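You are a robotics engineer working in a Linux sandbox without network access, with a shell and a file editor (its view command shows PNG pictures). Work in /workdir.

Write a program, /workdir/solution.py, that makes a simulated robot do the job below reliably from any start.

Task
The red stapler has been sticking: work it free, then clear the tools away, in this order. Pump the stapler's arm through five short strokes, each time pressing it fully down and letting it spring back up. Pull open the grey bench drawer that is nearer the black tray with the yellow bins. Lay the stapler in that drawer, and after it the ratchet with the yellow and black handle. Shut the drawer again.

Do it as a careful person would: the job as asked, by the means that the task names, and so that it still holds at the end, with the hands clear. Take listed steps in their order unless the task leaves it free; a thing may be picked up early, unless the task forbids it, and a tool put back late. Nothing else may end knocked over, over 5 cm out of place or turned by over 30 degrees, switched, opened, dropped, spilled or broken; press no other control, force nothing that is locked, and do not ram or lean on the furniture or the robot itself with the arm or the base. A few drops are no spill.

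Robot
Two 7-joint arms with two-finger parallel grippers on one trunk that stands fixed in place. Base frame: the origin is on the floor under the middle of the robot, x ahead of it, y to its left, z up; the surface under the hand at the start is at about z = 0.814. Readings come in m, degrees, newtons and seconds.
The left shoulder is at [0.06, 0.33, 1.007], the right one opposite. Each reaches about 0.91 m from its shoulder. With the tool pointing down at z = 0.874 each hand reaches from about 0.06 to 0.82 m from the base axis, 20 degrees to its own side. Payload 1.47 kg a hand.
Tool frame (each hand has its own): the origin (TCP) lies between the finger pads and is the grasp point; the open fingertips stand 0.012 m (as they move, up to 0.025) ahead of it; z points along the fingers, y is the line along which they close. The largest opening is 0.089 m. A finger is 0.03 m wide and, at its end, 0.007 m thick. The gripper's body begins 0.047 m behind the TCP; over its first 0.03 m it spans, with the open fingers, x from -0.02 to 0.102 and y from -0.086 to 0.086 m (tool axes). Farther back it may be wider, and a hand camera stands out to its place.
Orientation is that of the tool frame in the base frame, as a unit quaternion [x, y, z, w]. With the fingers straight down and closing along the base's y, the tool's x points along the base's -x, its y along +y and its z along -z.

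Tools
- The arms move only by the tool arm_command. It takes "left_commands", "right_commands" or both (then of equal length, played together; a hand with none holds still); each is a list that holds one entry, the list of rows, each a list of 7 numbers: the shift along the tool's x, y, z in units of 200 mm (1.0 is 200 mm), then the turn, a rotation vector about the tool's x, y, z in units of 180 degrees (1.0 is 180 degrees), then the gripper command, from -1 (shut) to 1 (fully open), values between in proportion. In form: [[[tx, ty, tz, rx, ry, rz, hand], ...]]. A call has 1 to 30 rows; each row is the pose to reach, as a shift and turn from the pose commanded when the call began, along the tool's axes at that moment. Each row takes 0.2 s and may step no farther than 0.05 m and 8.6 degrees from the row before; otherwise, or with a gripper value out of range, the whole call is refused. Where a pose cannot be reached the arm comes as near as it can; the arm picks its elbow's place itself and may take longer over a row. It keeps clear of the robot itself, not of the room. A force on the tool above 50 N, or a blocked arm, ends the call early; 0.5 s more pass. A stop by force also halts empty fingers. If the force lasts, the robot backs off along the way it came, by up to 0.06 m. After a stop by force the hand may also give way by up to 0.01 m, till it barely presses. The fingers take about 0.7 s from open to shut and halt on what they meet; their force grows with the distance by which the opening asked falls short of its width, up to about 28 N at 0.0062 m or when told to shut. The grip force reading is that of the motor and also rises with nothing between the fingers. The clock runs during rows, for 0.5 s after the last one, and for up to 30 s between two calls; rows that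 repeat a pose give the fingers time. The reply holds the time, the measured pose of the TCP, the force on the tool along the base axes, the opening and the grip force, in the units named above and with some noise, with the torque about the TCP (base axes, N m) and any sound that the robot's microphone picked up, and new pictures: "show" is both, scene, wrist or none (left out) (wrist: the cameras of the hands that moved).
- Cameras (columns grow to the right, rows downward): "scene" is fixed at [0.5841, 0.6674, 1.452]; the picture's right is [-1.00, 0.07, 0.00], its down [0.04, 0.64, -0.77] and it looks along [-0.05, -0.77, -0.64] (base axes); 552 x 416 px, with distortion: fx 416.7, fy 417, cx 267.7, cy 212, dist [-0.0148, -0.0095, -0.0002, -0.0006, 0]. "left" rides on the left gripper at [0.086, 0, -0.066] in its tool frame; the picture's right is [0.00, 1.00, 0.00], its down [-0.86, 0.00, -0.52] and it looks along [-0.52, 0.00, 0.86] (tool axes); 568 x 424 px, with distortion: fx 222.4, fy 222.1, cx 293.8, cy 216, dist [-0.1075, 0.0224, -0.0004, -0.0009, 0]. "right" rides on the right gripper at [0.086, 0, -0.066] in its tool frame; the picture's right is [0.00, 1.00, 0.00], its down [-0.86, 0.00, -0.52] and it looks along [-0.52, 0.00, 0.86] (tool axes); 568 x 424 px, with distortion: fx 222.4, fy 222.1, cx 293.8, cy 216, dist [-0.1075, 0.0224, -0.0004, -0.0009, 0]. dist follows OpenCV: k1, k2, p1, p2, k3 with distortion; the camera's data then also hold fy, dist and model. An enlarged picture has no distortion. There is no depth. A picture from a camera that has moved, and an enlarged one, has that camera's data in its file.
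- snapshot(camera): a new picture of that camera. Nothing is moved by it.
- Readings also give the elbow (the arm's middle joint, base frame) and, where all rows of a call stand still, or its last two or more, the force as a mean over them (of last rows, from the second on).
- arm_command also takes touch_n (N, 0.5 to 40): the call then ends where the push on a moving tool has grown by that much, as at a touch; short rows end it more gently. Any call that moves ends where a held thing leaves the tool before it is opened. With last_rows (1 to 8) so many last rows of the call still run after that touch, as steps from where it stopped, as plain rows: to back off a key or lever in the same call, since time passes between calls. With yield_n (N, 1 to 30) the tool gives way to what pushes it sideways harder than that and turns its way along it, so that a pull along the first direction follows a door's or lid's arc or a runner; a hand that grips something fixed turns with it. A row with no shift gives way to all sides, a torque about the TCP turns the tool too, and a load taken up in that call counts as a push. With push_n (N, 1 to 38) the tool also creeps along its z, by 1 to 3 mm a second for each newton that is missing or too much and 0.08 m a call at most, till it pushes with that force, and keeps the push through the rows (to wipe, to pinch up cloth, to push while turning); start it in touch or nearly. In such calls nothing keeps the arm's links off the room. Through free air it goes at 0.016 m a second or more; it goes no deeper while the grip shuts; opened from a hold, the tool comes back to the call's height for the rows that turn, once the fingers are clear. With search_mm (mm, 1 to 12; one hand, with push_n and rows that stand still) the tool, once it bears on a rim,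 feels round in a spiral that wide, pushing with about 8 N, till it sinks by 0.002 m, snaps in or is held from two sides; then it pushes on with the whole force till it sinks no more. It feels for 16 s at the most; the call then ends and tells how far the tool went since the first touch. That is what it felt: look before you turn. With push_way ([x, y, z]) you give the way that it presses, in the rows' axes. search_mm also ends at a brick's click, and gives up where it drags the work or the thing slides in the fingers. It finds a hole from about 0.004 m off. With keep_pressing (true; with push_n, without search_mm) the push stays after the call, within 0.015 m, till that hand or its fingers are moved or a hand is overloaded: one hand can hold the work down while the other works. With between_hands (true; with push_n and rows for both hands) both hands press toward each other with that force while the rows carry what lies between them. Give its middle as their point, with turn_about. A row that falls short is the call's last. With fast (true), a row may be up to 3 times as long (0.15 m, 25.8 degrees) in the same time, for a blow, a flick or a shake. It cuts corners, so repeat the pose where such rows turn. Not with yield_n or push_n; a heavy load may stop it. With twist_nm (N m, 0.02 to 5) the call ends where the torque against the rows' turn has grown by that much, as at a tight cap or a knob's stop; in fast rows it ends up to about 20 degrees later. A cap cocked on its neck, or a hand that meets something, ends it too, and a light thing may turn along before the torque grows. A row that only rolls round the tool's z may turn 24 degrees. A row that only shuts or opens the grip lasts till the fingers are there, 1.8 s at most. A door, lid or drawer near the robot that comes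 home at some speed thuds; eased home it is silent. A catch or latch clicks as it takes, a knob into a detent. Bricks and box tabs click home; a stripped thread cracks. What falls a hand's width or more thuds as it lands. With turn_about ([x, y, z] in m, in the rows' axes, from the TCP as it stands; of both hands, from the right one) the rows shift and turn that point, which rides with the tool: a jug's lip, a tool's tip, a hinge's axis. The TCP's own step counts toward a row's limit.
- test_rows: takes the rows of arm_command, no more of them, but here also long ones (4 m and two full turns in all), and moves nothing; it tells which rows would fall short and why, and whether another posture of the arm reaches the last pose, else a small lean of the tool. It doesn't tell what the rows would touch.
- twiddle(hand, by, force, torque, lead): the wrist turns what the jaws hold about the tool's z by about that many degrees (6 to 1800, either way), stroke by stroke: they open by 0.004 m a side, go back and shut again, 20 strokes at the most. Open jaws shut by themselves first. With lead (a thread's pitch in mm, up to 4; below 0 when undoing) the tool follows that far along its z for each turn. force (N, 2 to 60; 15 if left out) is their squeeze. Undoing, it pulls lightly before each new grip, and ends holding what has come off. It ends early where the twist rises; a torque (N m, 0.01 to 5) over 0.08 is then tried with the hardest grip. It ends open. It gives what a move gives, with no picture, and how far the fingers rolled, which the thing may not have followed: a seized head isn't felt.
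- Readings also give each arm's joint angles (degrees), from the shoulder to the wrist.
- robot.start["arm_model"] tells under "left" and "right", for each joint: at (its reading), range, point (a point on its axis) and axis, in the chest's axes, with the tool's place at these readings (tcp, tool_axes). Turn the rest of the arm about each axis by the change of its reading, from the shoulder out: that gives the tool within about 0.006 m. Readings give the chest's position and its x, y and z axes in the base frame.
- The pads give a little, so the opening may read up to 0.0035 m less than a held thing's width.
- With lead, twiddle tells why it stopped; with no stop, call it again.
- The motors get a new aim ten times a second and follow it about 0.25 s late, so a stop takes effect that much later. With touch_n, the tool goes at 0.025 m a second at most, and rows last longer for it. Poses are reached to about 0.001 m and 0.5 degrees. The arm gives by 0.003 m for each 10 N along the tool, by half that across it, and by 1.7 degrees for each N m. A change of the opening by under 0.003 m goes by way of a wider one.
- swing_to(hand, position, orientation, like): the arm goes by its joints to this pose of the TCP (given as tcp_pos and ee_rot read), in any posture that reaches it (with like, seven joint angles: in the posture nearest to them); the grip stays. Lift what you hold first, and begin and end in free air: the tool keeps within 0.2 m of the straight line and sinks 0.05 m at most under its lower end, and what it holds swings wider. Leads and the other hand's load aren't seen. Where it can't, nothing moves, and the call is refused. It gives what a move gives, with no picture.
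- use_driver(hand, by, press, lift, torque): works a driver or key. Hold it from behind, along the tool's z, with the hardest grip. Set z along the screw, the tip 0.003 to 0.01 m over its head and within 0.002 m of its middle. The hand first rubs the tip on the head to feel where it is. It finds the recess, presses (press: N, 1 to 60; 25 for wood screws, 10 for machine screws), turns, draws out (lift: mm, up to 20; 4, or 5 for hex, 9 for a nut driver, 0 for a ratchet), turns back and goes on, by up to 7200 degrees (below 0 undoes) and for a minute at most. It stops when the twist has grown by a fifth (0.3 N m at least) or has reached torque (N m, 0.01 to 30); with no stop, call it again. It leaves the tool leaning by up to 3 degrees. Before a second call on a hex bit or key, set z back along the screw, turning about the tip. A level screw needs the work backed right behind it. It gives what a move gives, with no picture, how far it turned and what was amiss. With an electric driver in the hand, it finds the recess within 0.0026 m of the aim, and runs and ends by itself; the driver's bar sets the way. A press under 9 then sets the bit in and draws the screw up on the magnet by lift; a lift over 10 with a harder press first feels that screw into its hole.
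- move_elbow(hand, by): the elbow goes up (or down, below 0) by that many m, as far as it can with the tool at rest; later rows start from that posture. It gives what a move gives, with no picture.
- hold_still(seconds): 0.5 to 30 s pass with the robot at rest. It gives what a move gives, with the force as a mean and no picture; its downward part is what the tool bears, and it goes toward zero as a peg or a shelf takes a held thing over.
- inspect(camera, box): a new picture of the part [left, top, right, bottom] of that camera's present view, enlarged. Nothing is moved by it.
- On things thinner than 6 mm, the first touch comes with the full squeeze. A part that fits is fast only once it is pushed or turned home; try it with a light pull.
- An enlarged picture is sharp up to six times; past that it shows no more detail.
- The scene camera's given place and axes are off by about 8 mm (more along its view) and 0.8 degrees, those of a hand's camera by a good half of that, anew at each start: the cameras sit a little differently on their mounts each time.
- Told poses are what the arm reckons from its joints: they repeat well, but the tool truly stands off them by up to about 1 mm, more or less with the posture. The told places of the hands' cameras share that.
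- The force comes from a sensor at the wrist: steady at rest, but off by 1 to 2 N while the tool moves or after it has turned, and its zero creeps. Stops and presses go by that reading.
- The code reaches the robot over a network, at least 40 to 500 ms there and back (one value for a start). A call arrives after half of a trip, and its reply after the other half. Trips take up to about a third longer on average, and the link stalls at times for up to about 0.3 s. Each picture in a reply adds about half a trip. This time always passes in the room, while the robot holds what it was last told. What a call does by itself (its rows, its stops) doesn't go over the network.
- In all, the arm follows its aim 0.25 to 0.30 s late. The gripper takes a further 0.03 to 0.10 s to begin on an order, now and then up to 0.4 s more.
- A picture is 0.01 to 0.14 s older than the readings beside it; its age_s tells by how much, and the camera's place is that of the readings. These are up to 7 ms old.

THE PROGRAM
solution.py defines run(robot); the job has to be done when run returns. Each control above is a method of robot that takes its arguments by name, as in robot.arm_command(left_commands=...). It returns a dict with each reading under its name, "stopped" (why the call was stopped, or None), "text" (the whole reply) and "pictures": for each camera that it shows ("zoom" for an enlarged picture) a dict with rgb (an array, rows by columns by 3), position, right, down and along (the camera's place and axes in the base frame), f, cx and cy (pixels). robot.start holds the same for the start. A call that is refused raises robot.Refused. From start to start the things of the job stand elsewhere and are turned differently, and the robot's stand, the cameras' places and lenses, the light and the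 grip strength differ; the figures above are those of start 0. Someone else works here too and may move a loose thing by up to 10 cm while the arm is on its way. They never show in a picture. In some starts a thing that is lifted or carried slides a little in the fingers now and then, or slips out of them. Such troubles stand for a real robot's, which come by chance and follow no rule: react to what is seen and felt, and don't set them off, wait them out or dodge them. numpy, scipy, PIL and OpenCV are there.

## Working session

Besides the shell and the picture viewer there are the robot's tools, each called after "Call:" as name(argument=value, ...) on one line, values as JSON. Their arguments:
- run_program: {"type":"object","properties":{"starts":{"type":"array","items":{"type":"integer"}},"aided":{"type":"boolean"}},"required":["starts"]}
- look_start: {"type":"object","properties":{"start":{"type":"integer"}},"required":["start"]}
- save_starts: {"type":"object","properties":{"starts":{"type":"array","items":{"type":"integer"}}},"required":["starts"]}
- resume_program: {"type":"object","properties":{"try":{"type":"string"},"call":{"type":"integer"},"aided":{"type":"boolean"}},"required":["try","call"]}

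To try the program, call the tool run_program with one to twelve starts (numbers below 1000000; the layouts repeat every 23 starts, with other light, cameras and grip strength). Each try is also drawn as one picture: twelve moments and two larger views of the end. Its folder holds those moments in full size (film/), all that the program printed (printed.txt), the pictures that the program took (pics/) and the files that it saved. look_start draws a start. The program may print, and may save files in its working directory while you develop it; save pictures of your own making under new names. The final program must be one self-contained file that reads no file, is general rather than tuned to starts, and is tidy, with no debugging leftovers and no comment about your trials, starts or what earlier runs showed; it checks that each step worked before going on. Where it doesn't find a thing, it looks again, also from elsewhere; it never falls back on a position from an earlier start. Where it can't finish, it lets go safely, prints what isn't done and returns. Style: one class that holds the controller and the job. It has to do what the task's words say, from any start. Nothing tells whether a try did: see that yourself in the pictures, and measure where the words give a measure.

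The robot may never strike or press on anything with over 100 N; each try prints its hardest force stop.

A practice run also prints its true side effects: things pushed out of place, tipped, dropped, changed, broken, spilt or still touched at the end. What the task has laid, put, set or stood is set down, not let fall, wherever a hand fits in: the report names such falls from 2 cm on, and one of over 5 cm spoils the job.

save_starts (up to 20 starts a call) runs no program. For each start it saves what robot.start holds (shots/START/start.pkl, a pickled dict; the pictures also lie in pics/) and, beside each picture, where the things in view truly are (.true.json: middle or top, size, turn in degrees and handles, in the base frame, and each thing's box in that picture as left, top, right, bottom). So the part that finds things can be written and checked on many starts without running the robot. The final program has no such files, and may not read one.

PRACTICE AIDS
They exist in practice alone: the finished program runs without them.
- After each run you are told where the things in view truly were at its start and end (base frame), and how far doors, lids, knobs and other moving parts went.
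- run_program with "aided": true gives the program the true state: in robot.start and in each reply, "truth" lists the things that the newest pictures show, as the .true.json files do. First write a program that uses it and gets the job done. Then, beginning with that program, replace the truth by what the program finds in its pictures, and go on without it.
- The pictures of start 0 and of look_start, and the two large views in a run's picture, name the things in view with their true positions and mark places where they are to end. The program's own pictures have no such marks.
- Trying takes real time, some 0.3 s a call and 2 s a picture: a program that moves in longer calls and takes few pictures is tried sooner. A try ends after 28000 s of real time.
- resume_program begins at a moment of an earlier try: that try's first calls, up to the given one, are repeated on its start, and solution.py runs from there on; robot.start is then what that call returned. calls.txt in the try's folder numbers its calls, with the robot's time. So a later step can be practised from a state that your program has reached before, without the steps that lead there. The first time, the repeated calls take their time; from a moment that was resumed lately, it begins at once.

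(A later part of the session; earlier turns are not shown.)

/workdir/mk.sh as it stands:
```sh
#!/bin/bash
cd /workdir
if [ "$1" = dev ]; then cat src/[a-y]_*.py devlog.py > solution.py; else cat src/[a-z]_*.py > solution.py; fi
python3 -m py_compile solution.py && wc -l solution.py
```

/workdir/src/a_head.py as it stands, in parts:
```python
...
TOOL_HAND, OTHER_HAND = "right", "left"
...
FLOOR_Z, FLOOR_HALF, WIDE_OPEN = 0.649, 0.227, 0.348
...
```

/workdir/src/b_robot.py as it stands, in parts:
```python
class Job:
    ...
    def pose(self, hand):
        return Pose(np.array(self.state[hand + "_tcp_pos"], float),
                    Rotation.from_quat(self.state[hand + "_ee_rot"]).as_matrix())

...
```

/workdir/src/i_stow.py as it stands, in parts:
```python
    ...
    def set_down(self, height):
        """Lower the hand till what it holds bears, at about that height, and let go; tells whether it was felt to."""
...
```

```bash
cd /workdir && cat src/g_drawer.py src/i_stow.py src/j_job.py src/z_run.py devlog.py
```

```text
    # ------------------------------------------------------------------ the drawer

    def on_handle(self, grip, out, back=0.0):
        """The hand's pose on the handle of the drawer that far out, or backed off from it along the fingers."""
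        return Pose(self.to_base(grip.p + out * Y - back * grip.R[..., 2]), self.bench.R @ grip.R)

    def plan_pull(self, hand):
        """The grip on the handle with which a hand opens the drawer widest: (cost, hand, grip, how wide)."""
        tilt, lean, flip, along = combos(range(30, 61, 5), range(-30, 31, 15), (0, 180), (-0.025, 0, 0.025))
        R = turn(X, -np.radians(tilt)) @ turn(Y, np.radians(lean)) @ turn(UP, np.radians(flip)) @ turn(X, np.pi)
        grips = Grip(along[:, None] * X + HANDLE_Z * UP - 0.006 * R[..., 2], R, HANDLE_OPENING)
        corners = combos((-PANEL_HALF, PANEL_HALF), [PANEL_OUT], [HANDLE_Z]).T
        widest, going, last = np.zeros(len(R)), np.ones(len(R), bool), None
        cost = np.abs(tilt - 50) + 0.7 * np.abs(lean) + 200 * np.abs(along)
        for out in np.linspace(0, WIDE_OPEN, 59):
            for back in (0.06, 0.04, 0.02, 0.0):
                joints, spare, room = self.assess(hand, self.on_handle(grips, out, back), HANDLE_OPENING, out)
                going &= (spare > 0.004) & (room > 0.004) & (joints[:, 3] < 155)
            going &= last is None or np.abs(joints - last).max(axis=1) < 20
            going &= box_distance(self.to_base(corners + out * Y), ROBOT_PLATE).min() > 0
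            widest[going], last = out, joints
            cost += going * 0.02 * (np.maximum(25 - joints[:, 5], 0) + np.maximum(np.abs(joints[:, 6]) - 130, 0)
                                    + np.maximum(joints[:, 3] - 135, 0))
        cost -= 1000 * widest
        best = cost.argmin()
        return cost[best], hand, Grip(grips.p[best], R[best], HANDLE_OPENING), widest[best]

    def spot_handle(self, view, reach):
        """How far out the handle's bright bar shows against the dark drawer front, or None."""
        step, half = 0.0005, 32
        outs = self.drawer + np.arange(-reach, reach, step)
        points = outs[:, None, None] * Y + np.linspace(-0.05, 0.05, 21)[:, None] * X + HANDLE_Z * UP
        layers = np.dstack([self.brightness(view), view["free"]])
        light, seen = np.moveaxis(self.sample(layers, self.project(view, self.to_base(points))), -1, 0)
        profile = (light * seen).sum(axis=1) / (seen.sum(axis=1) + 1e-6)
        middle, beside = [ndimage.uniform_filter1d(profile, size) for size in (half, half // 3)]
        ridge = middle[half:-half] - np.maximum(beside[:-2 * half], beside[2 * half:])
        ridge *= ndimage.minimum_filter1d(seen.mean(axis=1), 2 * half)[half:-half] > 0.3
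        return outs[half + ridge.argmax()] if ridge.max() > 0.25 else None

    def face_handle(self, hand, grip):
        """Stand before the handle, and see whether the drawer is still as far out as the hand left it."""
        for back in (0.06, 0.10, 0.15):
            self.travel(hand, self.on_handle(grip, self.drawer, back))
            out = self.spot_handle(self.picture(hand), back)
            if out is not None:
                out -= self.handle_bias.setdefault(hand, out - self.drawer)
                if abs(out - self.drawer) > 0.025 * self.drawer:
                    self.drawer = max(out, 0.0)
                return

    def slide_drawer(self, goal):
        """Take the handle, bring the drawer to that opening, let go, and look where it has stayed."""
        hand, grip = self.pull
        self.park(OTHER_HAND if hand == TOOL_HAND else TOOL_HAND)
        self.set_fingers(hand, grip.opening)
        self.face_handle(hand, grip)
        self.move(hand, self.on_handle(grip, self.drawer, 0.04))
        if not self.move(hand, self.on_handle(grip, self.drawer), 0.005, touch_n=6)["stopped"]:
            self.set_fingers(hand, 0.0)
            if abs(self.width(hand) - HANDLE_THICK) < 0.005:
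                ease = (1 - np.cos(np.linspace(0, np.pi, 28)[1:])) / 2
                outs = self.drawer + ease * (max(goal, 0.008) - self.drawer)
                self.follow(hand, [self.on_handle(grip, out) for out in outs])
                if goal == 0 and not self.state["stopped"]:
                    self.move(hand, self.on_handle(grip, -0.012), 0.0008, touch_n=10)
                self.drawer = max((self.to_bench(self.pose(hand).p) - grip.p)[1], 0.0)
            self.set_fingers(hand, grip.opening)
        self.shift(hand, -0.06 * self.pose(hand).R[:, 2], 0.015)
        self.face_handle(hand, grip)

    def open_drawer(self):
        _, hand, grip, widest = min((self.plan_pull(hand) for hand in self.arms), key=lambda plan: plan[0])
        if widest < 0.18:
            raise self.Trouble("the drawer can't be pulled far enough from here")
        self.pull = hand, grip
        self.slide_drawer(widest)
        if self.drawer < widest - 0.025:
            raise self.Trouble("the drawer did not come far enough out")
        self.park(hand)

    def shut_drawer(self):
        self.slide_drawer(0.0)
        if self.drawer > 0.003:
            raise self.Trouble("the drawer did not go home")

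    # ------------------------------------------------------------------ laying the tools in the drawer

    def map_floor(self, views):
        """For each cell of the drawer's floor, how far it is from what lies there (below 0 inside a thing)."""
        cells = MAP_CORNER + MAP_CELL * np.stack(np.meshgrid(np.arange(240), np.arange(250)), axis=-1)
        cells = np.dstack([cells, np.full(cells.shape[:2], FLOOR_Z)])
        known, taken = np.zeros((2,) + cells.shape[:2], bool)
        for view in views:
            pixels, eye = self.project(view, self.to_base(cells)), self.to_bench(self.camera(view).p)
            seen = self.sample(view["free"], pixels) > 0.99
            for height in (FLOOR_Z, RIM_Z, CARCASS[0][0][2], TOP_Z):
                u, n, _ = np.moveaxis(cells + (eye - cells) * (height - FLOOR_Z) / (eye[2] - FLOOR_Z), -1, 0)
                seen &= n > FRONT_N if height > RIM_Z else (np.abs(u) < FLOOR_HALF) & (n < self.drawer + PANEL_IN)
            seen = ndimage.binary_erosion(seen, iterations=5)
            nearest = ndimage.distance_transform_edt(~seen, return_distances=False, return_indices=True)
            colour = self.sample(cv2.GaussianBlur(view["rgb"], (0, 0), 0.8), pixels)[tuple(nearest)]
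            ground = cv2.medianBlur(colour.astype(np.uint8), 41)
            unlike = np.log(colour + 15) - np.log(ground + 15.0)
            sharp = np.minimum(np.abs(unlike), np.abs(unlike - cv2.GaussianBlur(unlike, (0, 0), 2.5))).max(axis=2)
            taken |= seen & ((sharp > 0.07) | (np.abs(unlike).max(axis=2) > 0.45))
            known |= seen
        patches, _ = ndimage.label(ndimage.binary_closing(taken, iterations=3))
        taken = (patches > 0) & (np.bincount(patches.ravel())[patches] > 20)
        taken[0, 0] = True
        gaps = MAP_CELL * (ndimage.distance_transform_edt(~taken) - ndimage.distance_transform_edt(taken))
        return np.where(ndimage.binary_dilation(known, iterations=5), gaps, np.minimum(gaps, 0.009))

    @staticmethod
    def entry(kind, spots):
        """Where tools come down past the bench's edge, to go lengthwise from there to spots on the floor."""
        way = turn(UP, spots.yaw)[..., 0]
        under = FRONT_N + 0.025 - placed(box_points(kind, spots.roll), spots)[..., 1].min(axis=-1)
        return spots._replace(p=spots.p + way * (np.maximum(under, 0) / (way[..., 1] + 1e-9))[..., None])

    def free_spots(self, kind):
        """Places for a tool on the drawer's floor, with a cost for what already lies at or near each."""
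        roll = self.places[kind].roll
        u, n, z, yaw = combos(np.arange(-0.18, 0.19, 0.02), np.arange(-0.09, self.drawer - 0.08, 0.007), [FLOOR_Z],
                              np.radians(np.arange(0, 360, 15)))
        spots = Place(np.column_stack([u, n, z]), yaw, roll)
        entries, size = self.entry(kind, spots), size_as_it_lies(kind, roll)
        u, n, _ = np.moveaxis(np.hstack([placed(box_points(kind, roll), at) for at in (spots, entries)]), -1, 0)
        leeway = np.minimum(FLOOR_HALF - np.abs(u), self.drawer + PANEL_IN - n).min(axis=1)
        fits = (leeway > 0.014) & (n.min(axis=1) > -0.165)
        tight = 10 * np.linalg.norm(entries.p - spots.p, axis=1) + 30 * np.maximum(0.035 - leeway, 0)
        spots = Place(spots.p[fits], yaw[fits], roll)
        body = combos(np.linspace(-0.5, 0.5, 15), np.linspace(-0.5, 0.5, 4), [0.5]).T * size
        fingers = combos(np.linspace(-1, 1, 5), (-1, 1), [0]).T * [0.02, kind.grip_width / 2 + 0.012, 0]
        points = placed(np.vstack([body, fingers + kind.grips[0] * X]), spots)
        cells = np.round((points[..., :2] - MAP_CORNER) / MAP_CELL).astype(int)
        gaps = self.floor_map[cells[..., 1], cells[..., 0]]
        for other in self.places.keys() - {kind}:
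            gaps = np.minimum(gaps, 3 * (self.distance_to(other, points) - 0.012))
        return spots, 20 * (np.maximum(1 - gaps / 0.012, 0) ** 2).mean(axis=1) + tight[fits]

    def options(self, kind):
        """The ways to lay a tool in the drawer, the best first: (cost, grip, spot)."""
        spots, crowding = self.free_spots(kind)
        entries, grips = self.entry(kind, spots), self.grips(kind)
        opening = (kind.size[2] if spots.roll else kind.grip_width) + 0.012
        best, chosen = np.full(len(crowding), np.inf), np.zeros(len(crowding), int)
        for number, (price, grip, wrist) in enumerate(grips):
            cost = crowding + price
            left = np.flatnonzero(cost < np.minimum(best, best.min(initial=30) + 2))
            for at, lift in ((spots, 0.0), (entries, 0.09), (spots, 0.035), (entries, 0.15), (entries, 0.22)):
                poses = self.hand_at(Place(at.p[left], at.yaw[left]), grip, lift)
                joints, spare, room = self.assess(TOOL_HAND, poses, opening, holding=kind)
                cost[left] += (30 * np.maximum(0.015 - np.minimum(spare, room), 0)
                               + 0.1 * ((joints[:, 6] - wrist) / 120) ** 2)
                left = left[(spare > 0.002) & (room > 0.004) & (cost[left] < best[left])]
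            best[left], chosen[left] = cost[left], number
        return [(best[i], grips[chosen[i]][1], Place(spots.p[i], spots.yaw[i], spots.roll))
                for i in np.argsort(best)[:600] if np.isfinite(best[i])]

    def leaving_room(self, options, kind, later):
        """A tool's options, ranked with the best that each one leaves for the tool that comes later."""
        others = self.options(later) if later in self.places else []
        if not others:
            return options

        def spine(tool, spot):
            return placed(np.linspace(-0.42, 0.42, 7)[:, None] * tool.size[0] * X, spot)

        costs, spines = np.array([other[0] for other in others]), np.array([spine(later, other[2]) for other in others])

        def total(option):
            gaps = np.linalg.norm(spines[:, :, None] - spine(kind, option[2]), axis=-1).min(axis=(1, 2))
            return option[0] + (costs + 400 * np.maximum(0.07 - gaps, 0)).min()

        return sorted(options, key=total)

    def plan_carry(self, kind, grip, spot):
        """Stations (u, n, z, yaw) on a tool's way to a spot: low, round the scale, always over bench or drawer."""
        place, entry = self.places[kind], self.entry(kind, spot)
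        gates = [[LANE, place.p[1]], [LANE, FRONT_N - 0.02], [LANE, min(entry.p[1], 0.02)]]
        gates = gates[int(place.p[0] < LANE):] if place.p[2] > FLOOR_Z else []
        headings = sorted(place.yaw + np.radians(np.arange(-180, 181, 15)),
                          key=lambda heading: abs(heading - place.yaw) + 1.1 * abs(wrap(spot.yaw - heading)))
        for lift, heading in itertools.product((0.045, 0.07, 0.105, 0.15), headings):
            height, yaw = place.p[2] + lift, heading + wrap(spot.yaw - heading)
            stations = np.array([[*place.p[:2], place.p[2] + 0.015, place.yaw], [*place.p[:2], height, place.yaw],
                                 *([*gate, height, heading] for gate in gates), [*entry.p[:2], height, yaw],
                                 [*entry.p[:2], FLOOR_Z + 0.07, yaw], [*entry.p[:2], FLOOR_Z + 0.035, yaw],
                                 [*spot.p[:2], FLOOR_Z + 0.035, yaw]])
            way, body = self.through(stations, 0.02), box_points(kind, place.roll)
            if self.clearance(placed(body, self.through(stations[1:-3], 0.02)), self.drawer).min() < 0.015:
                continue
            gaps = [self.distance_to(other, placed(body, way)).min(axis=1) for other in self.places.keys() - {kind}]
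            if any(gap.min() < min(0.015, gap[0], gap[-1]) for gap in gaps):
                continue
            joints, spare, room = self.assess(TOOL_HAND, self.hand_at(way, grip), kind.grip_width, holding=kind)
            if spare.min() > 0 and room.min() > 0.002 and np.abs(np.diff(joints, axis=0)).max() < 40:
                return stations
        return None

    @staticmethod
    def through(stations, step):
        """Places at short steps along a row of stations (u, n, z, yaw)."""
        legs = [np.linspace(a, b, int(max(np.linalg.norm(b[:3] - a[:3]) / step, abs(b[3] - a[3]) / 0.12)) + 2)[1:]
                for a, b in zip(stations, stations[1:])]
        steps = np.vstack([stations[:1], *legs])
        return Place(steps[:, :3], steps[:, 3])

    def plan_stowing(self, kind, later):
        """A grip on a tool, a spot for it in the drawer and the stations on its way there, or None."""
        options = self.options(kind)
        for _, grip, spot in self.leaving_room(options, kind, later)[:150]:
            stations = self.plan_carry(kind, grip, spot)
            if stations is not None:
                return grip, spot, stations
        return None

    def carry(self, grip, stations, step, **options):
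        """Take the hand along stations; tells whether it got to the last one."""
        poses = [Pose(*pose) for pose in zip(*self.hand_at(self.through(stations, step), grip))]
        return not self.follow(TOOL_HAND, poses, **options)["stopped"] and self.is_at(TOOL_HAND, poses[-1], 0.012)

    def set_down(self, height):
        """Lower the hand till what it holds bears, at about that height, and let go; tells whether it was felt to."""
        felt = False
        for force in (4, 9):
            above = self.pose(TOOL_HAND).p[2] - height
            if self.holds() and (above > 0.004 or not felt):
                felt = bool(self.shift(TOOL_HAND, -(above + 0.012) * UP, 0.003, touch_n=force)["stopped"])
        felt = felt and self.holds()
        self.set_fingers(TOOL_HAND, min(self.width(TOOL_HAND) + 0.012, FULL_OPENING))
        return felt

    def lay_in(self, kind, grip, spot, stations):
        """Take a tool to its spot in the drawer, set it down there, and bring the hand out again."""
        self.take_hold(kind, grip, to_carry=True)
        self.lifted.add(kind)
        del self.places[kind]
        if not (self.carry(grip, stations[:-3], 0.02) and self.carry(grip, stations[-4:-2], 0.012)):
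            raise self.Trouble(f"the {kind.name} did not get to the drawer")
        self.carry(grip, stations[-3:], 0.005, touch_n=5)
        laid = self.set_down(self.hand_at(spot, grip).p[2])
        self.shift(TOOL_HAND, 0.03 * UP, 0.012)
        self.carry(grip, stations[[-3, -4]], 0.02)
        self.places[kind] = spot
        if not laid:
            raise self.Trouble(f"the {kind.name} left the fingers before it was down")

    def stow(self, kind, later=None):
        """Lay a tool in the drawer and see it lie there. One that has slipped into the drawer is laid anew."""
        if self.floor_map is None:
            self.floor_map = self.map_floor([self.look_at(TOOL_HAND, [u, self.drawer / 2 - 0.06, FLOOR_Z], 0.38, 10, roll)
                                             for u, roll in ((-0.08, -60), (0.06, 0))])
        self.find(kind)
        if self.misses % 3 == 2 or not any(cost < 3.5 for cost, *_ in self.grips(kind)):
            self.fetch(kind)
        plan = self.plan_stowing(kind, later)
        if self.places[kind].p[2] == FLOOR_Z and (plan is None or self.misses > 1):
            print(f"The {kind.name} slipped into the drawer, and stays as it fell.")
            return
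        if plan is None:
            raise self.Trouble(f"the hand can't take the {kind.name} from where it lies to the drawer")
        self.lay_in(kind, *plan)
        place = self.look_closely(kind)
        if place is not None and place.p[2] != FLOOR_Z:
            raise self.Trouble(f"the {kind.name} is not in the drawer")

    # ------------------------------------------------------------------ the job

    def let_go(self):
        """Set down whatever the tool hand still holds."""
        if self.holds():
            self.set_down(self.pose(TOOL_HAND).p[2] - FLOOR_Z)
            self.shift(TOOL_HAND, 0.04 * UP, 0.012)

    def stand_clear(self):
        for hand in (OTHER_HAND, TOOL_HAND):
            self.park(hand)

    def attempt(self, step, tries):
        """Try a step till it works; gives None, or the last thing that went wrong."""
        for _ in range(tries):
            try:
                self.let_go()
                return step()
            except (self.Trouble, self.robot.Refused) as error:
                trouble = error
        return trouble

    def run(self):
        steps = [("find the bench", self.survey, 2),
                 ("pump the stapler", self.pump, 6),
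                 ("open the drawer", self.open_drawer, 3),
                 ("lay the stapler in the drawer", lambda: self.stow(STAPLER, later=RATCHET), 8),
                 ("lay the ratchet in the drawer", lambda: self.stow(RATCHET), 8),
                 ("shut the drawer", self.shut_drawer, 3)]
        for number, (_, step, tries) in enumerate(steps):
            trouble = self.attempt(step, tries)
            if trouble:
                print(f"Stopped, since {trouble}. Not done: {'; '.join(name for name, *_ in steps[number:])}.")
                break
        trouble = self.attempt(self.stand_clear, 2)
        if trouble:
            print(f"The hands could not be taken clear: {trouble}.")


def run(robot):
    Job(robot).run()

import pickle, time, sys, traceback
np.set_printoptions(precision=4,suppress=True,linewidth=220)
class Dev(Job):
    n=0; k=0; tag=''
    class Trouble(Job.Trouble):
        def __init__(s,m): super().__init__(m); print('!! TROUBLE',m)
    def tp(self,name):
        T=self.truth
        if name not in T or self.bench is None: return None
        t=T[name]; c=self.to_bench(np.r_[t['centre'][:2],t['foot_top_z'][0]])
        a=turn(UP,np.radians(t['yaw']+180*(name=='stapler')))[:,0]@self.bench.R
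        return c,np.arctan2(a[1],a[0]),t.get('tilt')
    def call(self, control, **a):
        self.k+=1
        try: r=super().call(control, **a)
        except self.robot.Refused as e: print('!! REFUSED',control,e); raise
        for t in r.get('truth') or []: self.truth[t['name']]=t
        if control!='snapshot':
            h=a.get('hand') or ('left' if 'left_commands' in a else 'right')
            who=[f.name for f in traceback.extract_stack()[:-1] if f.name not in('follow','move','run','attempt','<lambda>','<module>','main')][-2:]
            p=self.pose(h).p; p=self.to_bench(p) if self.bench is not None else p
            heard=[l for l in r['text'].splitlines() if 'heard' in l]
            print(f"{self.k} t{r['t']} {h[0]} {'/'.join(who)} n{len(a.get(h+'_commands',[[]])[0])} {p} F{r[h+'_force']} M{r[h+'_wrist_torque']} w{r[h+'_grip_width']} q{np.round(r[h+'_joint angles']).astype(int).tolist()}",*heard,('STOP '+r['stopped'].replace('the force on the tool changed by as much as was asked; the commanded pose now lies on the row\'s line, as far along as the tool got','touch')[:330]) if r['stopped'] else '')
            if h=='right' and self.truth and getattr(self,'inhand',None) and any(w in('carry','set_down','take_hold','fetch') for w in who):
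                t=self.truth[self.inhand]; P=self.pose(h); print('      in hand',((np.array(t['centre'])-P.p)@P.R*1000).round(),'tilt',t['tilt'],'z',t['foot_top_z'],'arm',self.truth['stapler arm']['now'],'gf',r['right_gripper_force'])
        return r
    def take_hold(self,kind,*a,**k):
        self.inhand=kind.name; return super().take_hold(kind,*a,**k)
    def picture(self,hand):
        v=super().picture(hand)
        self.tag=[f.name for f in traceback.extract_stack()[:-1]][-3:]
        pickle.dump({'pic':{k:x for k,x in v.items() if k not in('rays','free')},'truth':dict(self.truth),'pose':tuple(self.pose(hand)),'width':self.width(hand),'tag':self.tag,'bench':self.bench and tuple(self.bench),'mount':dict(self.mount),'drawer':self.drawer,'call':self.k},open(f'v_{self.n:02d}.pkl','wb')); v['no']=self.n; self.n+=1
        return v
    def recognise(self,view,kind):
        p=super().recognise(view,kind); t=self.tp(kind.name)
        print('   see',view['no'],self.tag[-1],kind.name,p and f"{p.p} {np.degrees(p.yaw):.0f} roll {p.roll:.1f} dip {p.dip:.2f} trust {self.trust[kind]:.2f}", t and (f"err {1000*(p.p-t[0]).round(4)} {np.degrees(wrap(p.yaw-t[1])):.1f}" if p else f"true {t}"))
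        return p
    def spot_bench(self,v):
        r=super().spot_bench(v); print('   spot_bench %.2f'%r[0]); return r
    def fit_bench(self,v):
        r=super().fit_bench(v); print('   fit_bench',r,self.bench.p,np.degrees(np.arctan2(self.bench.R[1,1],self.bench.R[0,1])).round(2),self.mount['right']); return r
    def spot_handle(self,v,reach):
        r=super().spot_handle(v,reach); print('   handle',v['no'],r,self.handle_bias,'was',self.drawer,'true',self.truth.get('right bench drawer',{}).get('now')); return r
    def stroke(self,*a):
        r=super().stroke(*a); print('   stroke',r); return r
    def plan_stowing(self,*a):
        t=time.process_time(); r=super().plan_stowing(*a); np.save('floor.npy',self.floor_map)
        print('   plan',*(r and ('x%.3f'%r[0].p[0],r[0].R[:,2].round(2),r[1].p[:2],np.degrees(r[1].yaw).round(),'h',r[2][1,2].round(3)) or [None]),'%.1fs'%(time.process_time()-t)); return r
    def plan_fetch(self,*a):
        r=super().plan_fetch(*a); print('   plan FETCH',r and (r[0].p,r[0].R[:,2].round(2),r[1])); return r
    def shut_drawer(self):
        if self.truth: print('END',self.strokes,*[f"{k} {self.tp(k)[0].round(3)} tilt {self.tp(k)[2]}" for k in('stapler','ratchet')])
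        super().shut_drawer()
def run(robot):
    j=Dev(robot); j.truth={t['name']:t for t in robot.start.get('truth') or []}
    out=sys.stdout; sys.stdout=open('log.txt','w',buffering=1)
    try: j.run()
    finally: sys.stdout=out
```

```bash
cd /workdir && python3 - <<'P'
s=open('src/j_job.py').read()
s=s.replace("self.set_down(self.pose(TOOL_HAND).p[2] - FLOOR_Z)","self.set_down(FLOOR_Z + 0.03)")
open('src/j_job.py','w').write(s)
P
./mk.sh dev
```

```text
1241 solution.py
```

Call:
run_program(starts=[56,36,43,45,0,3], aided=true)

```text
start 56: the program ran to its end; ended at 230 s after 115 calls; force stops 0; side effects: none; picture: runs/013_start56/film.png
truly, at the start (base frame, m): stapler arm middle [0.836, -0.107, 0.867], turned to -0.0 degrees (shut 0.0, open 9.0); right bench drawer middle [0.706, 0.181, 0.679], slid to 0.0 (shut 0.0, open 0.36); stapler middle [0.835, -0.108, 0.842], turned 40.0 degrees; ratchet middle [0.695, -0.261, 0.842], turned -34.0 degrees; scale power key middle [0.622, 0.14, 0.869], slid to -0.0 (shut 0.0, open 0.002); tare key middle [0.622, 0.1, 0.869], slid to -0.0 (shut 0.0, open 0.002)
truly, at the end (base frame, m): stapler arm middle [0.43, 0.062, 0.69], turned to -0.0 degrees (shut 0.0, open 9.0); right bench drawer middle [0.488, 0.181, 0.679], slid to 0.2177 (shut 0.0, open 0.36); stapler middle [0.43, 0.063, 0.665], turned -75.0 degrees; bench drawer2 top [0.58, 0.181, 0.649], turned -90.0 degrees; ratchet middle [0.429, 0.263, 0.665], turned 90.0 degrees; nut middle [0.63, 0.623, 0.844], turned 25.0 degrees; bolt middle [0.658, 0.457, 0.839], turned 66.0 degrees; nut middle [0.658, 0.632, 0.844], turned 2.0 degrees; nut middle [0.652, 0.665, 0.844], turned -21.0 degrees; steel parts dish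 middle [0.66, 0.635, 0.847], turned -90.0 degrees; bolt middle [0.684, 0.507, 0.839], turned -176.0 degrees
truly, parts that move: stapler arm turns from 0 (shut) to 9 (open) degrees: -0 at the start, -0 to 1.4 on the way, -0 at the end; right bench drawer slides from 0 (shut) to 360 (open) mm: 0 at the start, 0 to 217.7 on the way, 217.7 at the end; scale power key slides from 0 (shut) to 2 (open) mm: -0 at the start, -0 to -0 on the way, -0 at the end; tare key slides from 0 (shut) to 2 (open) mm: -0 at the start, -0 to -0 on the way, -0 at the end; remote power key slides from 0 (shut) to 2 (open) mm: -0 at the start, -0 to -0 on the way, -0 at the end; down key slides from 0 (shut) to 2 (open) mm: -0 at the start, -0 to -0 on the way, -0 at the end; lift key slides from 0 (shut) to 2 (open) mm: -0 at the start, -0 to -0 on the way, -0 at the end; come key slides from 0 (shut) to 2 (open) mm: -0 at the start, -0 to -0 on the way, -0 at the end

start 36: the program ran to its end; ended at 242 s after 113 calls; force stops 0; side effects: none; picture: runs/013_start36/film.png
truly, at the start (base frame, m): stapler arm middle [0.735, -0.428, 0.867], turned to -0.0 degrees (shut 0.0, open 9.0); right bench drawer middle [0.627, -0.23, 0.679], slid to 0.0 (shut 0.0, open 0.36); stapler middle [0.736, -0.428, 0.842], turned -158.0 degrees; ratchet middle [0.721, -0.71, 0.842], turned 86.0 degrees; scale power key middle [0.539, -0.2, 0.869], slid to -0.0 (shut 0.0, open 0.002); tare key middle [0.511, -0.228, 0.869], slid to -0.0 (shut 0.0, open 0.002); parts scale middle [0.665, -0.219, 0.863], turned -135.0 degrees; bolt middle [0.788, 0.0, 0.839], turned 21.0 degrees; bolt middle [0.806, -0.032, 0.839], turned -134.0 degrees; bolt stock bin middle [0.835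, -0.036, 0.889], turned 45.0 degrees; parts bin middle [0.25, -0.698, 0.877], turned -135.0 degrees
truly, at the end (base frame, m): stapler arm middle [0.376, -0.067, 0.69], turned to -0.0 degrees (shut 0.0, open 9.0); right bench drawer middle [0.469, -0.072, 0.679], slid to 0.2237 (shut 0.0, open 0.36); stapler middle [0.377, -0.066, 0.665], turned -120.0 degrees; bench drawer2 top [0.534, -0.136, 0.649], turned -135.0 degrees; ratchet middle [0.482, -0.112, 0.665], turned 74.0 degrees; parts bin middle [0.25, -0.698, 0.877], turned -135.0 degrees; tare key middle [0.511, -0.228, 0.869], slid to -0.0 (shut 0.0, open 0.002); parts bin middle [0.131, -0.815, 0.877], turned -134.0 degrees
truly, parts that move: stapler arm turns from 0 (shut) to 9 (open) degrees: -0 at the start, -0 to 0.8 on the way, -0 at the end; right bench drawer slides from 0 (shut) to 360 (open) mm: 0 at the start, 0 to 223.8 on the way, 223.7 at the end; scale power key slides from 0 (shut) to 2 (open) mm: -0 at the start, -0 to -0 on the way, -0 at the end; tare key slides from 0 (shut) to 2 (open) mm: -0 at the start, -0 to -0 on the way, -0 at the end; down key slides from 0 (shut) to 2 (open) mm: -0 at the start, -0 to -0 on the way, -0 at the end; come key slides from 0 (shut) to 2 (open) mm: -0 at the start, -0 to -0 on the way, -0 at the end; remote power key slides from 0 (shut) to 2 (open) mm: -0 at the start, -0 to -0 on the way, -0 at the end; lift key slides from 0 (shut) to 2 (open) mm: -0 at the start, -0 to -0 on the way, -0 at the end

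start 43: the program ran to its end; ended at 284 s after 131 calls; force stops 0; side effects: none; picture: runs/013_start43/film.png
truly, at the start (base frame, m): stapler arm middle [0.882, -0.09, 0.867], turned to -0.0 degrees (shut 0.0, open 9.0); right bench drawer middle [0.706, 0.081, 0.679], slid to 0.0 (shut 0.0, open 0.36); stapler middle [0.883, -0.09, 0.842], turned 171.0 degrees; ratchet middle [0.805, -0.188, 0.842], turned -10.0 degrees; scale power key middle [0.622, 0.04, 0.869], slid to -0.0 (shut 0.0, open 0.002); tare key middle [0.622, 0.0, 0.869], slid to -0.0 (shut 0.0, open 0.002); parts scale middle [0.725, 0.115, 0.863], turned -90.0 degrees
truly, at the end (base frame, m): stapler arm middle [0.717, 0.139, 0.698], turned to -0.0 degrees (shut 0.0, open 9.0); right bench drawer middle [0.706, 0.081, 0.679], slid to 0.0 (shut 0.0, open 0.36); stapler middle [0.713, 0.142, 0.674], turned 1.0 degrees; nut middle [0.63, 0.523, 0.844], turned 25.0 degrees; print key middle [0.655, 0.655, 0.901], slid to -0.0 (shut 0.0, open 0.002); nut middle [0.652, 0.565, 0.844], turned -21.0 degrees; nut middle [0.658, 0.532, 0.844], turned 2.0 degrees; steel parts dish middle [0.66, 0.535, 0.847], turned -90.0 degrees; nut middle [0.664, 0.504, 0.844], turned -90.0 degrees; nut middle [0.686, 0.519, 0.844], turned -67.0 degrees; nut middle [0.69, 0.546, 0.844], turned -44.0 degrees
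truly, parts that move: stapler arm turns from 0 (shut) to 9 (open) degrees: -0 at the start, -0 to 0.4 on the way, -0 at the end; right bench drawer slides from 0 (shut) to 360 (open) mm: 0 at the start, 0 to 219.1 on the way, 0 at the end; scale power key slides from 0 (shut) to 2 (open) mm: -0 at the start, -0 to -0 on the way, -0 at the end; tare key slides from 0 (shut) to 2 (open) mm: -0 at the start, -0 to -0 on the way, -0 at the end; print key slides from 0 (shut) to 2 (open) mm: -0 at the start, -0 to -0 on the way, -0 at the end; remote power key slides from 0 (shut) to 2 (open) mm: -0 at the start, -0 to -0 on the way, -0 at the end; down key slides from 0 (shut) to 2 (open) mm: -0 at the start, -0 to -0 on the way, -0 at the end; lift key slides from 0 (shut) to 2 (open) mm: -0 at the start, -0 to -0 on the way, -0 at the end

start 45: the program ran to its end; ended at 303 s after 137 calls; force stops 0; side effects: none; picture: runs/013_start45/film.png
truly, at the start (base frame, m): stapler arm middle [0.593, -0.507, 0.867], turned to -0.0 degrees (shut 0.0, open 9.0); right bench drawer middle [0.698, -0.23, 0.679], slid to 0.0 (shut 0.0, open 0.36); stapler middle [0.593, -0.508, 0.842], turned 101.0 degrees; ratchet middle [0.695, -0.733, 0.842], turned 8.0 degrees; parts bin middle [0.32, -0.698, 0.877], turned -135.0 degrees; parts bin middle [0.201, -0.815, 0.877], turned -134.0 degrees; tare key middle [0.582, -0.228, 0.869], slid to -0.0 (shut 0.0, open 0.002); scale power key middle [0.61, -0.2, 0.869], slid to -0.0 (shut 0.0, open 0.002)
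truly, at the end (base frame, m): stapler arm middle [0.829, -0.193, 0.69], turned to -0.0 degrees (shut 0.0, open 9.0); right bench drawer middle [0.698, -0.23, 0.679], slid to -0.0 (shut 0.0, open 0.36); stapler middle [0.83, -0.193, 0.665], turned -180.0 degrees; ratchet middle [0.737, -0.328, 0.665], turned 60.0 degrees; parts bin middle [0.32, -0.698, 0.877], turned -135.0 degrees; parts bin middle [0.201, -0.815, 0.877], turned -134.0 degrees
truly, parts that move: stapler arm turns from 0 (shut) to 9 (open) degrees: -0 at the start, -0 to -0 on the way, -0 at the end; right bench drawer slides from 0 (shut) to 360 (open) mm: 0 at the start, 0 to 323.2 on the way, -0 at the end; tare key slides from 0 (shut) to 2 (open) mm: -0 at the start, -0 to -0 on the way, -0 at the end; scale power key slides from 0 (shut) to 2 (open) mm: -0 at the start, -0 to -0 on the way, -0 at the end; remote power key slides from 0 (shut) to 2 (open) mm: -0 at the start, -0 to -0 on the way, -0 at the end; down key slides from 0 (shut) to 2 (open) mm: -0 at the start, -0 to -0 on the way, -0 at the end; lift key slides from 0 (shut) to 2 (open) mm: -0 at the start, -0 to -0 on the way, -0 at the end; come key slides from 0 (shut) to 2 (open) mm: -0 at the start, -0 to -0 on the way, -0 at the end

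start 0: the program ran to its end; ended at 506 s after 263 calls; force stops 0; side effects: stapler was dropped, not set down; stapler was let fall 15 cm into its place; picture: runs/013_start0/film.png
truly, at the start (base frame, m): stapler arm middle [0.636, -0.138, 0.867], turned to -0.0 degrees (shut 0.0, open 9.0); right bench drawer middle [0.875, -0.053, 0.679], slid to 0.0 (shut 0.0, open 0.36); stapler middle [0.636, -0.139, 0.842], turned 75.0 degrees; ratchet middle [0.738, -0.373, 0.842], turned 112.0 degrees; parts bin middle [0.378, -0.638, 0.877], turned -134.0 degrees; parts bin middle [0.497, -0.521, 0.877], turned -135.0 degrees
truly, at the end (base frame, m): stapler arm middle [0.581, -0.024, 0.713], turned to -0.0 degrees (shut 0.0, open 9.0); right bench drawer middle [0.631, 0.191, 0.679], slid to 0.3454 (shut 0.0, open 0.36); stapler middle [0.596, -0.043, 0.719], turned 22.0 degrees; bench drawer2 top [0.695, 0.127, 0.649], turned -135.0 degrees; ratchet middle [0.738, -0.373, 0.842], turned 112.0 degrees; parts bin middle [0.378, -0.638, 0.877], turned -134.0 degrees; parts bin middle [0.497, -0.521, 0.877], turned -135.0 degrees
truly, parts that move: stapler arm turns from 0 (shut) to 9 (open) degrees: -0 at the start, -0 to -0 on the way, -0 at the end; right bench drawer slides from 0 (shut) to 360 (open) mm: 0 at the start, 0 to 345.4 on the way, 345.4 at the end; tare key slides from 0 (shut) to 2 (open) mm: -0 at the start, -0 to -0 on the way, -0 at the end; scale power key slides from 0 (shut) to 2 (open) mm: -0 at the start, -0 to -0 on the way, -0 at the end; remote power key slides from 0 (shut) to 2 (open) mm: -0 at the start, -0 to -0 on the way, -0 at the end; down key slides from 0 (shut) to 2 (open) mm: -0 at the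 start, -0 to -0 on the way, -0 at the end; come key slides from 0 (shut) to 2 (open) mm: -0 at the start, -0 to -0 on the way, -0 at the end; lift key slides from 0 (shut) to 2 (open) mm: -0 at the start, -0 to -0 on the way, -0 at the end

start 3: the program ran to its end; ended at 246 s after 105 calls; force stops 0; side effects: none; picture: runs/013_start3/film.png
truly, at the start (base frame, m): stapler arm middle [0.628, -0.317, 0.867], turned to -0.0 degrees (shut 0.0, open 9.0); right bench drawer middle [0.875, -0.053, 0.679], slid to 0.0 (shut 0.0, open 0.36); stapler middle [0.628, -0.318, 0.842], turned 74.0 degrees; ratchet middle [0.798, -0.505, 0.842], turned 86.0 degrees; parts bin middle [0.378, -0.638, 0.877], turned -134.0 degrees; parts bin middle [0.497, -0.521, 0.877], turned -135.0 degrees
truly, at the end (base frame, m): stapler arm middle [0.881, -0.198, 0.69], turned to -0.0 degrees (shut 0.0, open 9.0); right bench drawer middle [0.875, -0.053, 0.679], slid to 0.0 (shut 0.0, open 0.36); parts bin middle [0.378, -0.638, 0.877], turned -134.0 degrees; parts bin middle [0.497, -0.521, 0.877], turned -135.0 degrees
truly, parts that move: stapler arm turns from 0 (shut) to 9 (open) degrees: -0 at the start, -0 to -0 on the way, -0 at the end; right bench drawer slides from 0 (shut) to 360 (open) mm: 0 at the start, 0 to 343.8 on the way, 0 at the end; tare key slides from 0 (shut) to 2 (open) mm: -0 at the start, -0 to -0 on the way, -0 at the end; scale power key slides from 0 (shut) to 2 (open) mm: -0 at the start, -0 to -0 on the way, -0 at the end; remote power key slides from 0 (shut) to 2 (open) mm: -0 at the start, -0 to -0 on the way, -0 at the end; down key slides from 0 (shut) to 2 (open) mm: -0 at the start, -0 to -0 on the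 way, -0 at the end; lift key slides from 0 (shut) to 2 (open) mm: -0 at the start, -0 to -0 on the way, -0 at the end; come key slides from 0 (shut) to 2 (open) mm: -0 at the start, -0 to -0 on the way, -0 at the end
```

```bash
cd /workdir && ./rep.sh 013; for s in 56 36; do echo == $s; tail -n 22 runs/013_start$s/log.txt | cut -c1-420; done
```

```text
013_start0 [15, 15, 15, 15, 16] h 0.871; SLIP 58 t120.4 r lay_in/carry n16 [-0.163 0.027 0.896] w0.0; !! stapler did not get to the drawer; miss v18 look_at st; miss v19 look_at st; miss v20 look_at st; ERR v21 look_at st  [-19.1 56.3 6. ] 149.6 lie; miss v22 look_at st; miss v23 look_at st; miss v24 look_at st; miss v25 look_at st; miss v26 look_at st; miss v27 look_at st; miss v28 look_at st; miss v29 look_at st; miss v30 look_at st; !! stapler is nowhere to be seen; miss v31 look_at st; miss v32 look_at st; miss v33 look_at st; ERR v34 look_at st  [-19. 56.9 6. ] -15.6 lie; miss v35 look_at st; miss v36 look_at st; miss v37 look_at st; miss v38 look_at st; miss v39 look_at st; miss v40 look_at st; miss v41 look_at st; miss v42 look_at st; miss v43 look_at st; !! stapler is nowhere to be seen; miss v44 look_at st; miss v45 look_at st; miss v46 look_at st; ERR v47 look_at st  [-19.1 58.2 6. ] -16.7 lie; miss v48 look_at st; miss v49 look_at st; miss v50 look_at st; miss v51 look_at st; miss v52 look_at st; miss v53 look_at st; miss v54 look_at st; ERR v55 look_at st  [-13.6 45.9 6. ] -14.7 lie; miss v56 look_at st
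013_start3 [15, 14, 15, 16, 15] h 0.871; h 0.871; END 5 stapler [-0.099 0.037 0.649] tilt 0 ratchet [-0.102 0.206 0.649] tilt 0
013_start36 [15, 15, 16, 15, 15] h 0.931; h 0.871; END 5 stapler [-0.062 0.094 0.649] tilt 0 ratchet [-0.021 -0.013 0.649] tilt 0; !! right hand did not get where it was sent; END 5 stapler [-0.062 0.094 0.649] tilt 0 ratchet [-0.021 -0.013 0.649] tilt 0; !! right hand did not get where it was sent; END 5 stapler [-0.062 0.094 0.649] tilt 0 ratchet [-0.021 -0.013 0.649] tilt 0; !! right hand did not get where it was sent
013_start43 [15, 16, 16, 16, 15] plan FETCH (array([-0.045, -0.005, 0.036]), array([ 0.34, 0.32, -0.88]), array([0. , 0.13, 0. ])); !! stapler is no longer where it was; h 0.871; h 0.871; miss v25 holds_well ra; END 5 stapler [0.059 0.013 0.648] tilt 8 ratchet [-0.098 0.078 0.649] tilt 0
013_start45 [14, 16, 15, 14, 15] ERR v1 look_at st  [1.7 0.1 0. ] -176.8; miss v4 look_at st; miss v4 look_at ra; h 0.871; h 0.871; miss v22 holds_well ra; SLIP 96 t203.7 r lay_in/carry n30 [-0.286 -0.439 0.901 ]; !! ratchet did not get to the drawer; h 0.871; END 5 stapler [0.119 0.057 0.649] tilt 0 ratchet [-0.043 0.028 0.649] tilt 0
013_start56 [15, 15, 15, 15, 15] h 0.871; miss v17 holds_well st; h 0.976; END 5 stapler [-0.119 0.079 0.649] tilt 0 ratchet [0.081 0.08 0.649] tilt 0; !! right hand did not get where it was sent; END 5 stapler [-0.119 0.079 0.649] tilt 0 ratchet [0.081 0.08 0.649] tilt 0; !! right hand did not get where it was sent; END 5 stapler [-0.119 0.079 0.649] tilt 0 ratchet [0.081 0.08 0.649] tilt 0; !! right hand did not get where it was sent
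== 56
   see 22 look_at ratchet [0.0813 0.0768 0.649 ] -0 roll 0.0 dip 0.00 trust 0.60 err [-0.2 -2.8  0. ] -0.5
END 5 stapler [-0.119  0.079  0.649] tilt 0 ratchet [0.081 0.08  0.649] tilt 0
102 t209.8 l park/travel n3 [0.3383 0.1781 1.1069] F[-0.3, -0.4, 0.3] M[0.01, -0.01, 0.04] w0.0889 q[-37, -28, 1, 120, 1, 88, -1] 
103 t211.3 r slide_drawer/set_fingers n2 [0.0273 0.1112 0.967 ] F[0.1, -0.3, 0.0] M[0.03, 0.02, 0.01] w0.0325 q[31, 23, 32, 96, -16, 48, 10] 
104 t213.8 r face_handle/travel n12 [0.0003 0.252  0.9074] F[-0.2, -0.1, 0.1] M[0.02, -0.02, 0.01] w0.0325 q[50, 18, 32, 111, -47, 58, 18] 
105 t214.7 r face_handle/travel n6 [0.0003 0.2519 0.9075] F[-0.2, 0.0, 0.1] M[0.0, -0.01, -0.01] w0.0325 q[50, 18, 32, 111, -47, 58, 18] 
!! TROUBLE the right hand did not get where it was sent
END 5 stapler [-0.119  0.079  0.649] tilt 0 ratchet [0.081 0.08  0.649] tilt 0
106 t216.0 l park/travel n3 [0.3383 0.1784 1.1069] F[-0.3, -0.3, 0.3] M[0.0, 0.0, 0.03] w0.0889 q[-37, -28, 1, 121, 0, 87, -1] 
107 t217.1 r slide_drawer/set_fingers n2 [0.0003 0.2518 0.9075] F[-0.1, 0.0, 0.0] M[-0.01, -0.01, -0.01] w0.0325 q[50, 18, 32, 111, -47, 58, 18] 
108 t218.2 r face_handle/travel n7 [0.0003 0.2518 0.9075] F[-0.2, 0.1, 0.1] M[-0.02, -0.02, -0.01] w0.0325 q[50, 18, 32, 111, -47, 58, 18] 
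109 t219.1 r face_handle/travel n6 [0.0003 0.2518 0.9075] F[-0.2, 0.1, 0.0] M[-0.01, -0.03, -0.01] w0.0325 q[50, 18, 32, 111, -47, 58, 18] 
!! TROUBLE the right hand did not get where it was sent
END 5 stapler [-0.119  0.079  0.649] tilt 0 ratchet [0.081 0.08  0.649] tilt 0
110 t220.4 l park/travel n3 [0.3388 0.1789 1.1068] F[-0.7, -0.4, 0.1] M[0.0, -0.06, 0.03] w0.0889 q[-37, -28, 1, 120, 0, 88, -1] 
111 t221.5 r slide_drawer/set_fingers n2 [0.0003 0.2518 0.9075] F[-0.2, 0.0, 0.0] M[-0.01, -0.02, -0.01] w0.0325 q[50, 18, 32, 111, -47, 58, 18] 
112 t222.6 r face_handle/travel n7 [0.0003 0.2518 0.9075] F[-0.2, -0.1, 0.1] M[0.0, -0.02, 0.0] w0.0325 q[50, 18, 32, 111, -47, 58, 18] 
113 t223.5 r face_handle/travel n6 [0.0003 0.2518 0.9075] F[-0.3, 0.1, 0.1] M[-0.02, -0.03, -0.01] w0.0325 q[50, 18, 32, 111, -47, 58, 18] 
!! TROUBLE the right hand did not get where it was sent
Stopped, since the right hand did not get where it was sent. Not done: shut the drawer.
114 t224.8 l park/travel n3 [0.3386 0.1782 1.1068] F[-0.3, -0.5, 0.0] M[0.03, -0.01, 0.04] w0.0889 q[-37, -28, 1, 120, 1, 88, -1] 
115 t230.1 r park/travel n23 [-0.7013  0.1769  1.1079] F[0.0, -0.6, 0.3] M[0.08, 0.01, 0.0] w0.0325 q[7, -34, -29, 120, -16, 90, 16] 
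== 36
   see 22 look_at ratchet [-0.0185 -0.0132  0.649 ] 25 roll 0.0 dip 0.00 trust 0.60 err [2.2 0.2 0. ] -3.9
END 5 stapler [-0.062  0.094  0.649] tilt 0 ratchet [-0.021 -0.013  0.649] tilt 0
100 t221.0 l park/travel n3 [0.3202 0.5401 1.1068] F[0.9, -3.6, -0.3] M[0.56, 0.16, 0.01] w0.0888 q[-35, -28, 0, 120, 0, 88, -1] 
101 t222.5 r slide_drawer/set_fingers n2 [-0.0798  0.006   0.9675] F[0.1, -0.2, 0.0] M[0.04, 0.03, 0.02] w0.0319 q[29, -22, -2, 145, -1, 41, 1] 
102 t225.7 r face_handle/travel n15 [0.0012 0.2663 0.8533] F[0.1, 0.0, -0.4] M[-0.02, -0.02, 0.0] w0.0319 q[49, 32, 32, 102, -48, 84, 56] 
103 t226.6 r face_handle/travel n4 [0.0013 0.2659 0.8537] F[0.2, 0.3, -0.3] M[-0.04, 0.0, -0.03] w0.0319 q[49, 31, 32, 102, -48, 84, 56] 
!! TROUBLE the right hand did not get where it was sent
END 5 stapler [-0.062  0.094  0.649] tilt 0 ratchet [-0.021 -0.013  0.649] tilt 0
104 t227.9 l park/travel n3 [0.32   0.5397 1.1072] F[0.9, -3.4, -0.2] M[0.52, 0.17, 0.0] w0.0888 q[-33, -28, -1, 120, -1, 88, 0] 
105 t229.1 r slide_drawer/set_fingers n2 [0.0013 0.2661 0.8537] F[0.6, 0.0, -0.5] M[-0.03, 0.03, -0.04] w0.0319 q[49, 31, 32, 102, -48, 84, 56] 
106 t230.2 r face_handle/travel n5 [0.0016 0.2664 0.8426] F[0.2, 0.1, -0.1] M[-0.01, 0.02, -0.02] w0.0319 q[50, 32, 31, 102, -48, 83, 57] 
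107 t231.2 r face_handle/travel n4 [0.0015 0.2663 0.8426] F[0.4, -0.1, -0.4] M[-0.01, 0.01, -0.02] w0.0319 q[50, 32, 31, 102, -48, 83, 57] 
!! TROUBLE the right hand did not get where it was sent
END 5 stapler [-0.062  0.094  0.649] tilt 0 ratchet [-0.021 -0.013  0.649] tilt 0
108 t232.5 l park/travel n3 [0.3206 0.5405 1.1073] F[1.0, -3.4, 0.0] M[0.52, 0.17, 0.01] w0.0888 q[-33, -28, -2, 120, -1, 88, 0] 
109 t233.6 r slide_drawer/set_fingers n2 [0.0015 0.2663 0.8426] F[0.3, -0.1, -0.3] M[-0.01, 0.0, -0.01] w0.0319 q[50, 32, 31, 102, -48, 83, 57] 
110 t234.8 r face_handle/travel n5 [0.0015 0.2663 0.8426] F[0.1, -0.1, -0.1] M[0.01, 0.0, 0.01] w0.0319 q[50, 32, 31, 102, -48, 83, 57] 
111 t235.7 r face_handle/travel n4 [0.0015 0.2663 0.8426] F[0.4, 0.0, -0.1] M[-0.01, 0.04, -0.03] w0.0319 q[50, 32, 31, 102, -48, 83, 57] 
!! TROUBLE the right hand did not get where it was sent
Stopped, since the right hand did not get where it was sent. Not done: shut the drawer.
112 t237.0 l park/travel n3 [0.3198 0.54   1.1072] F[0.8, -3.5, -0.2] M[0.54, 0.15, 0.01] w0.0888 q[-33, -28, -1, 120, -1, 88, 0] 
113 t242.4 r park/travel n23 [-0.4178 -0.1928  1.107 ] F[0.3, -0.2, -0.1] M[0.04, 0.05, -0.01] w0.0319 q[10, -35, -31, 120, -17, 91, 18] 
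```

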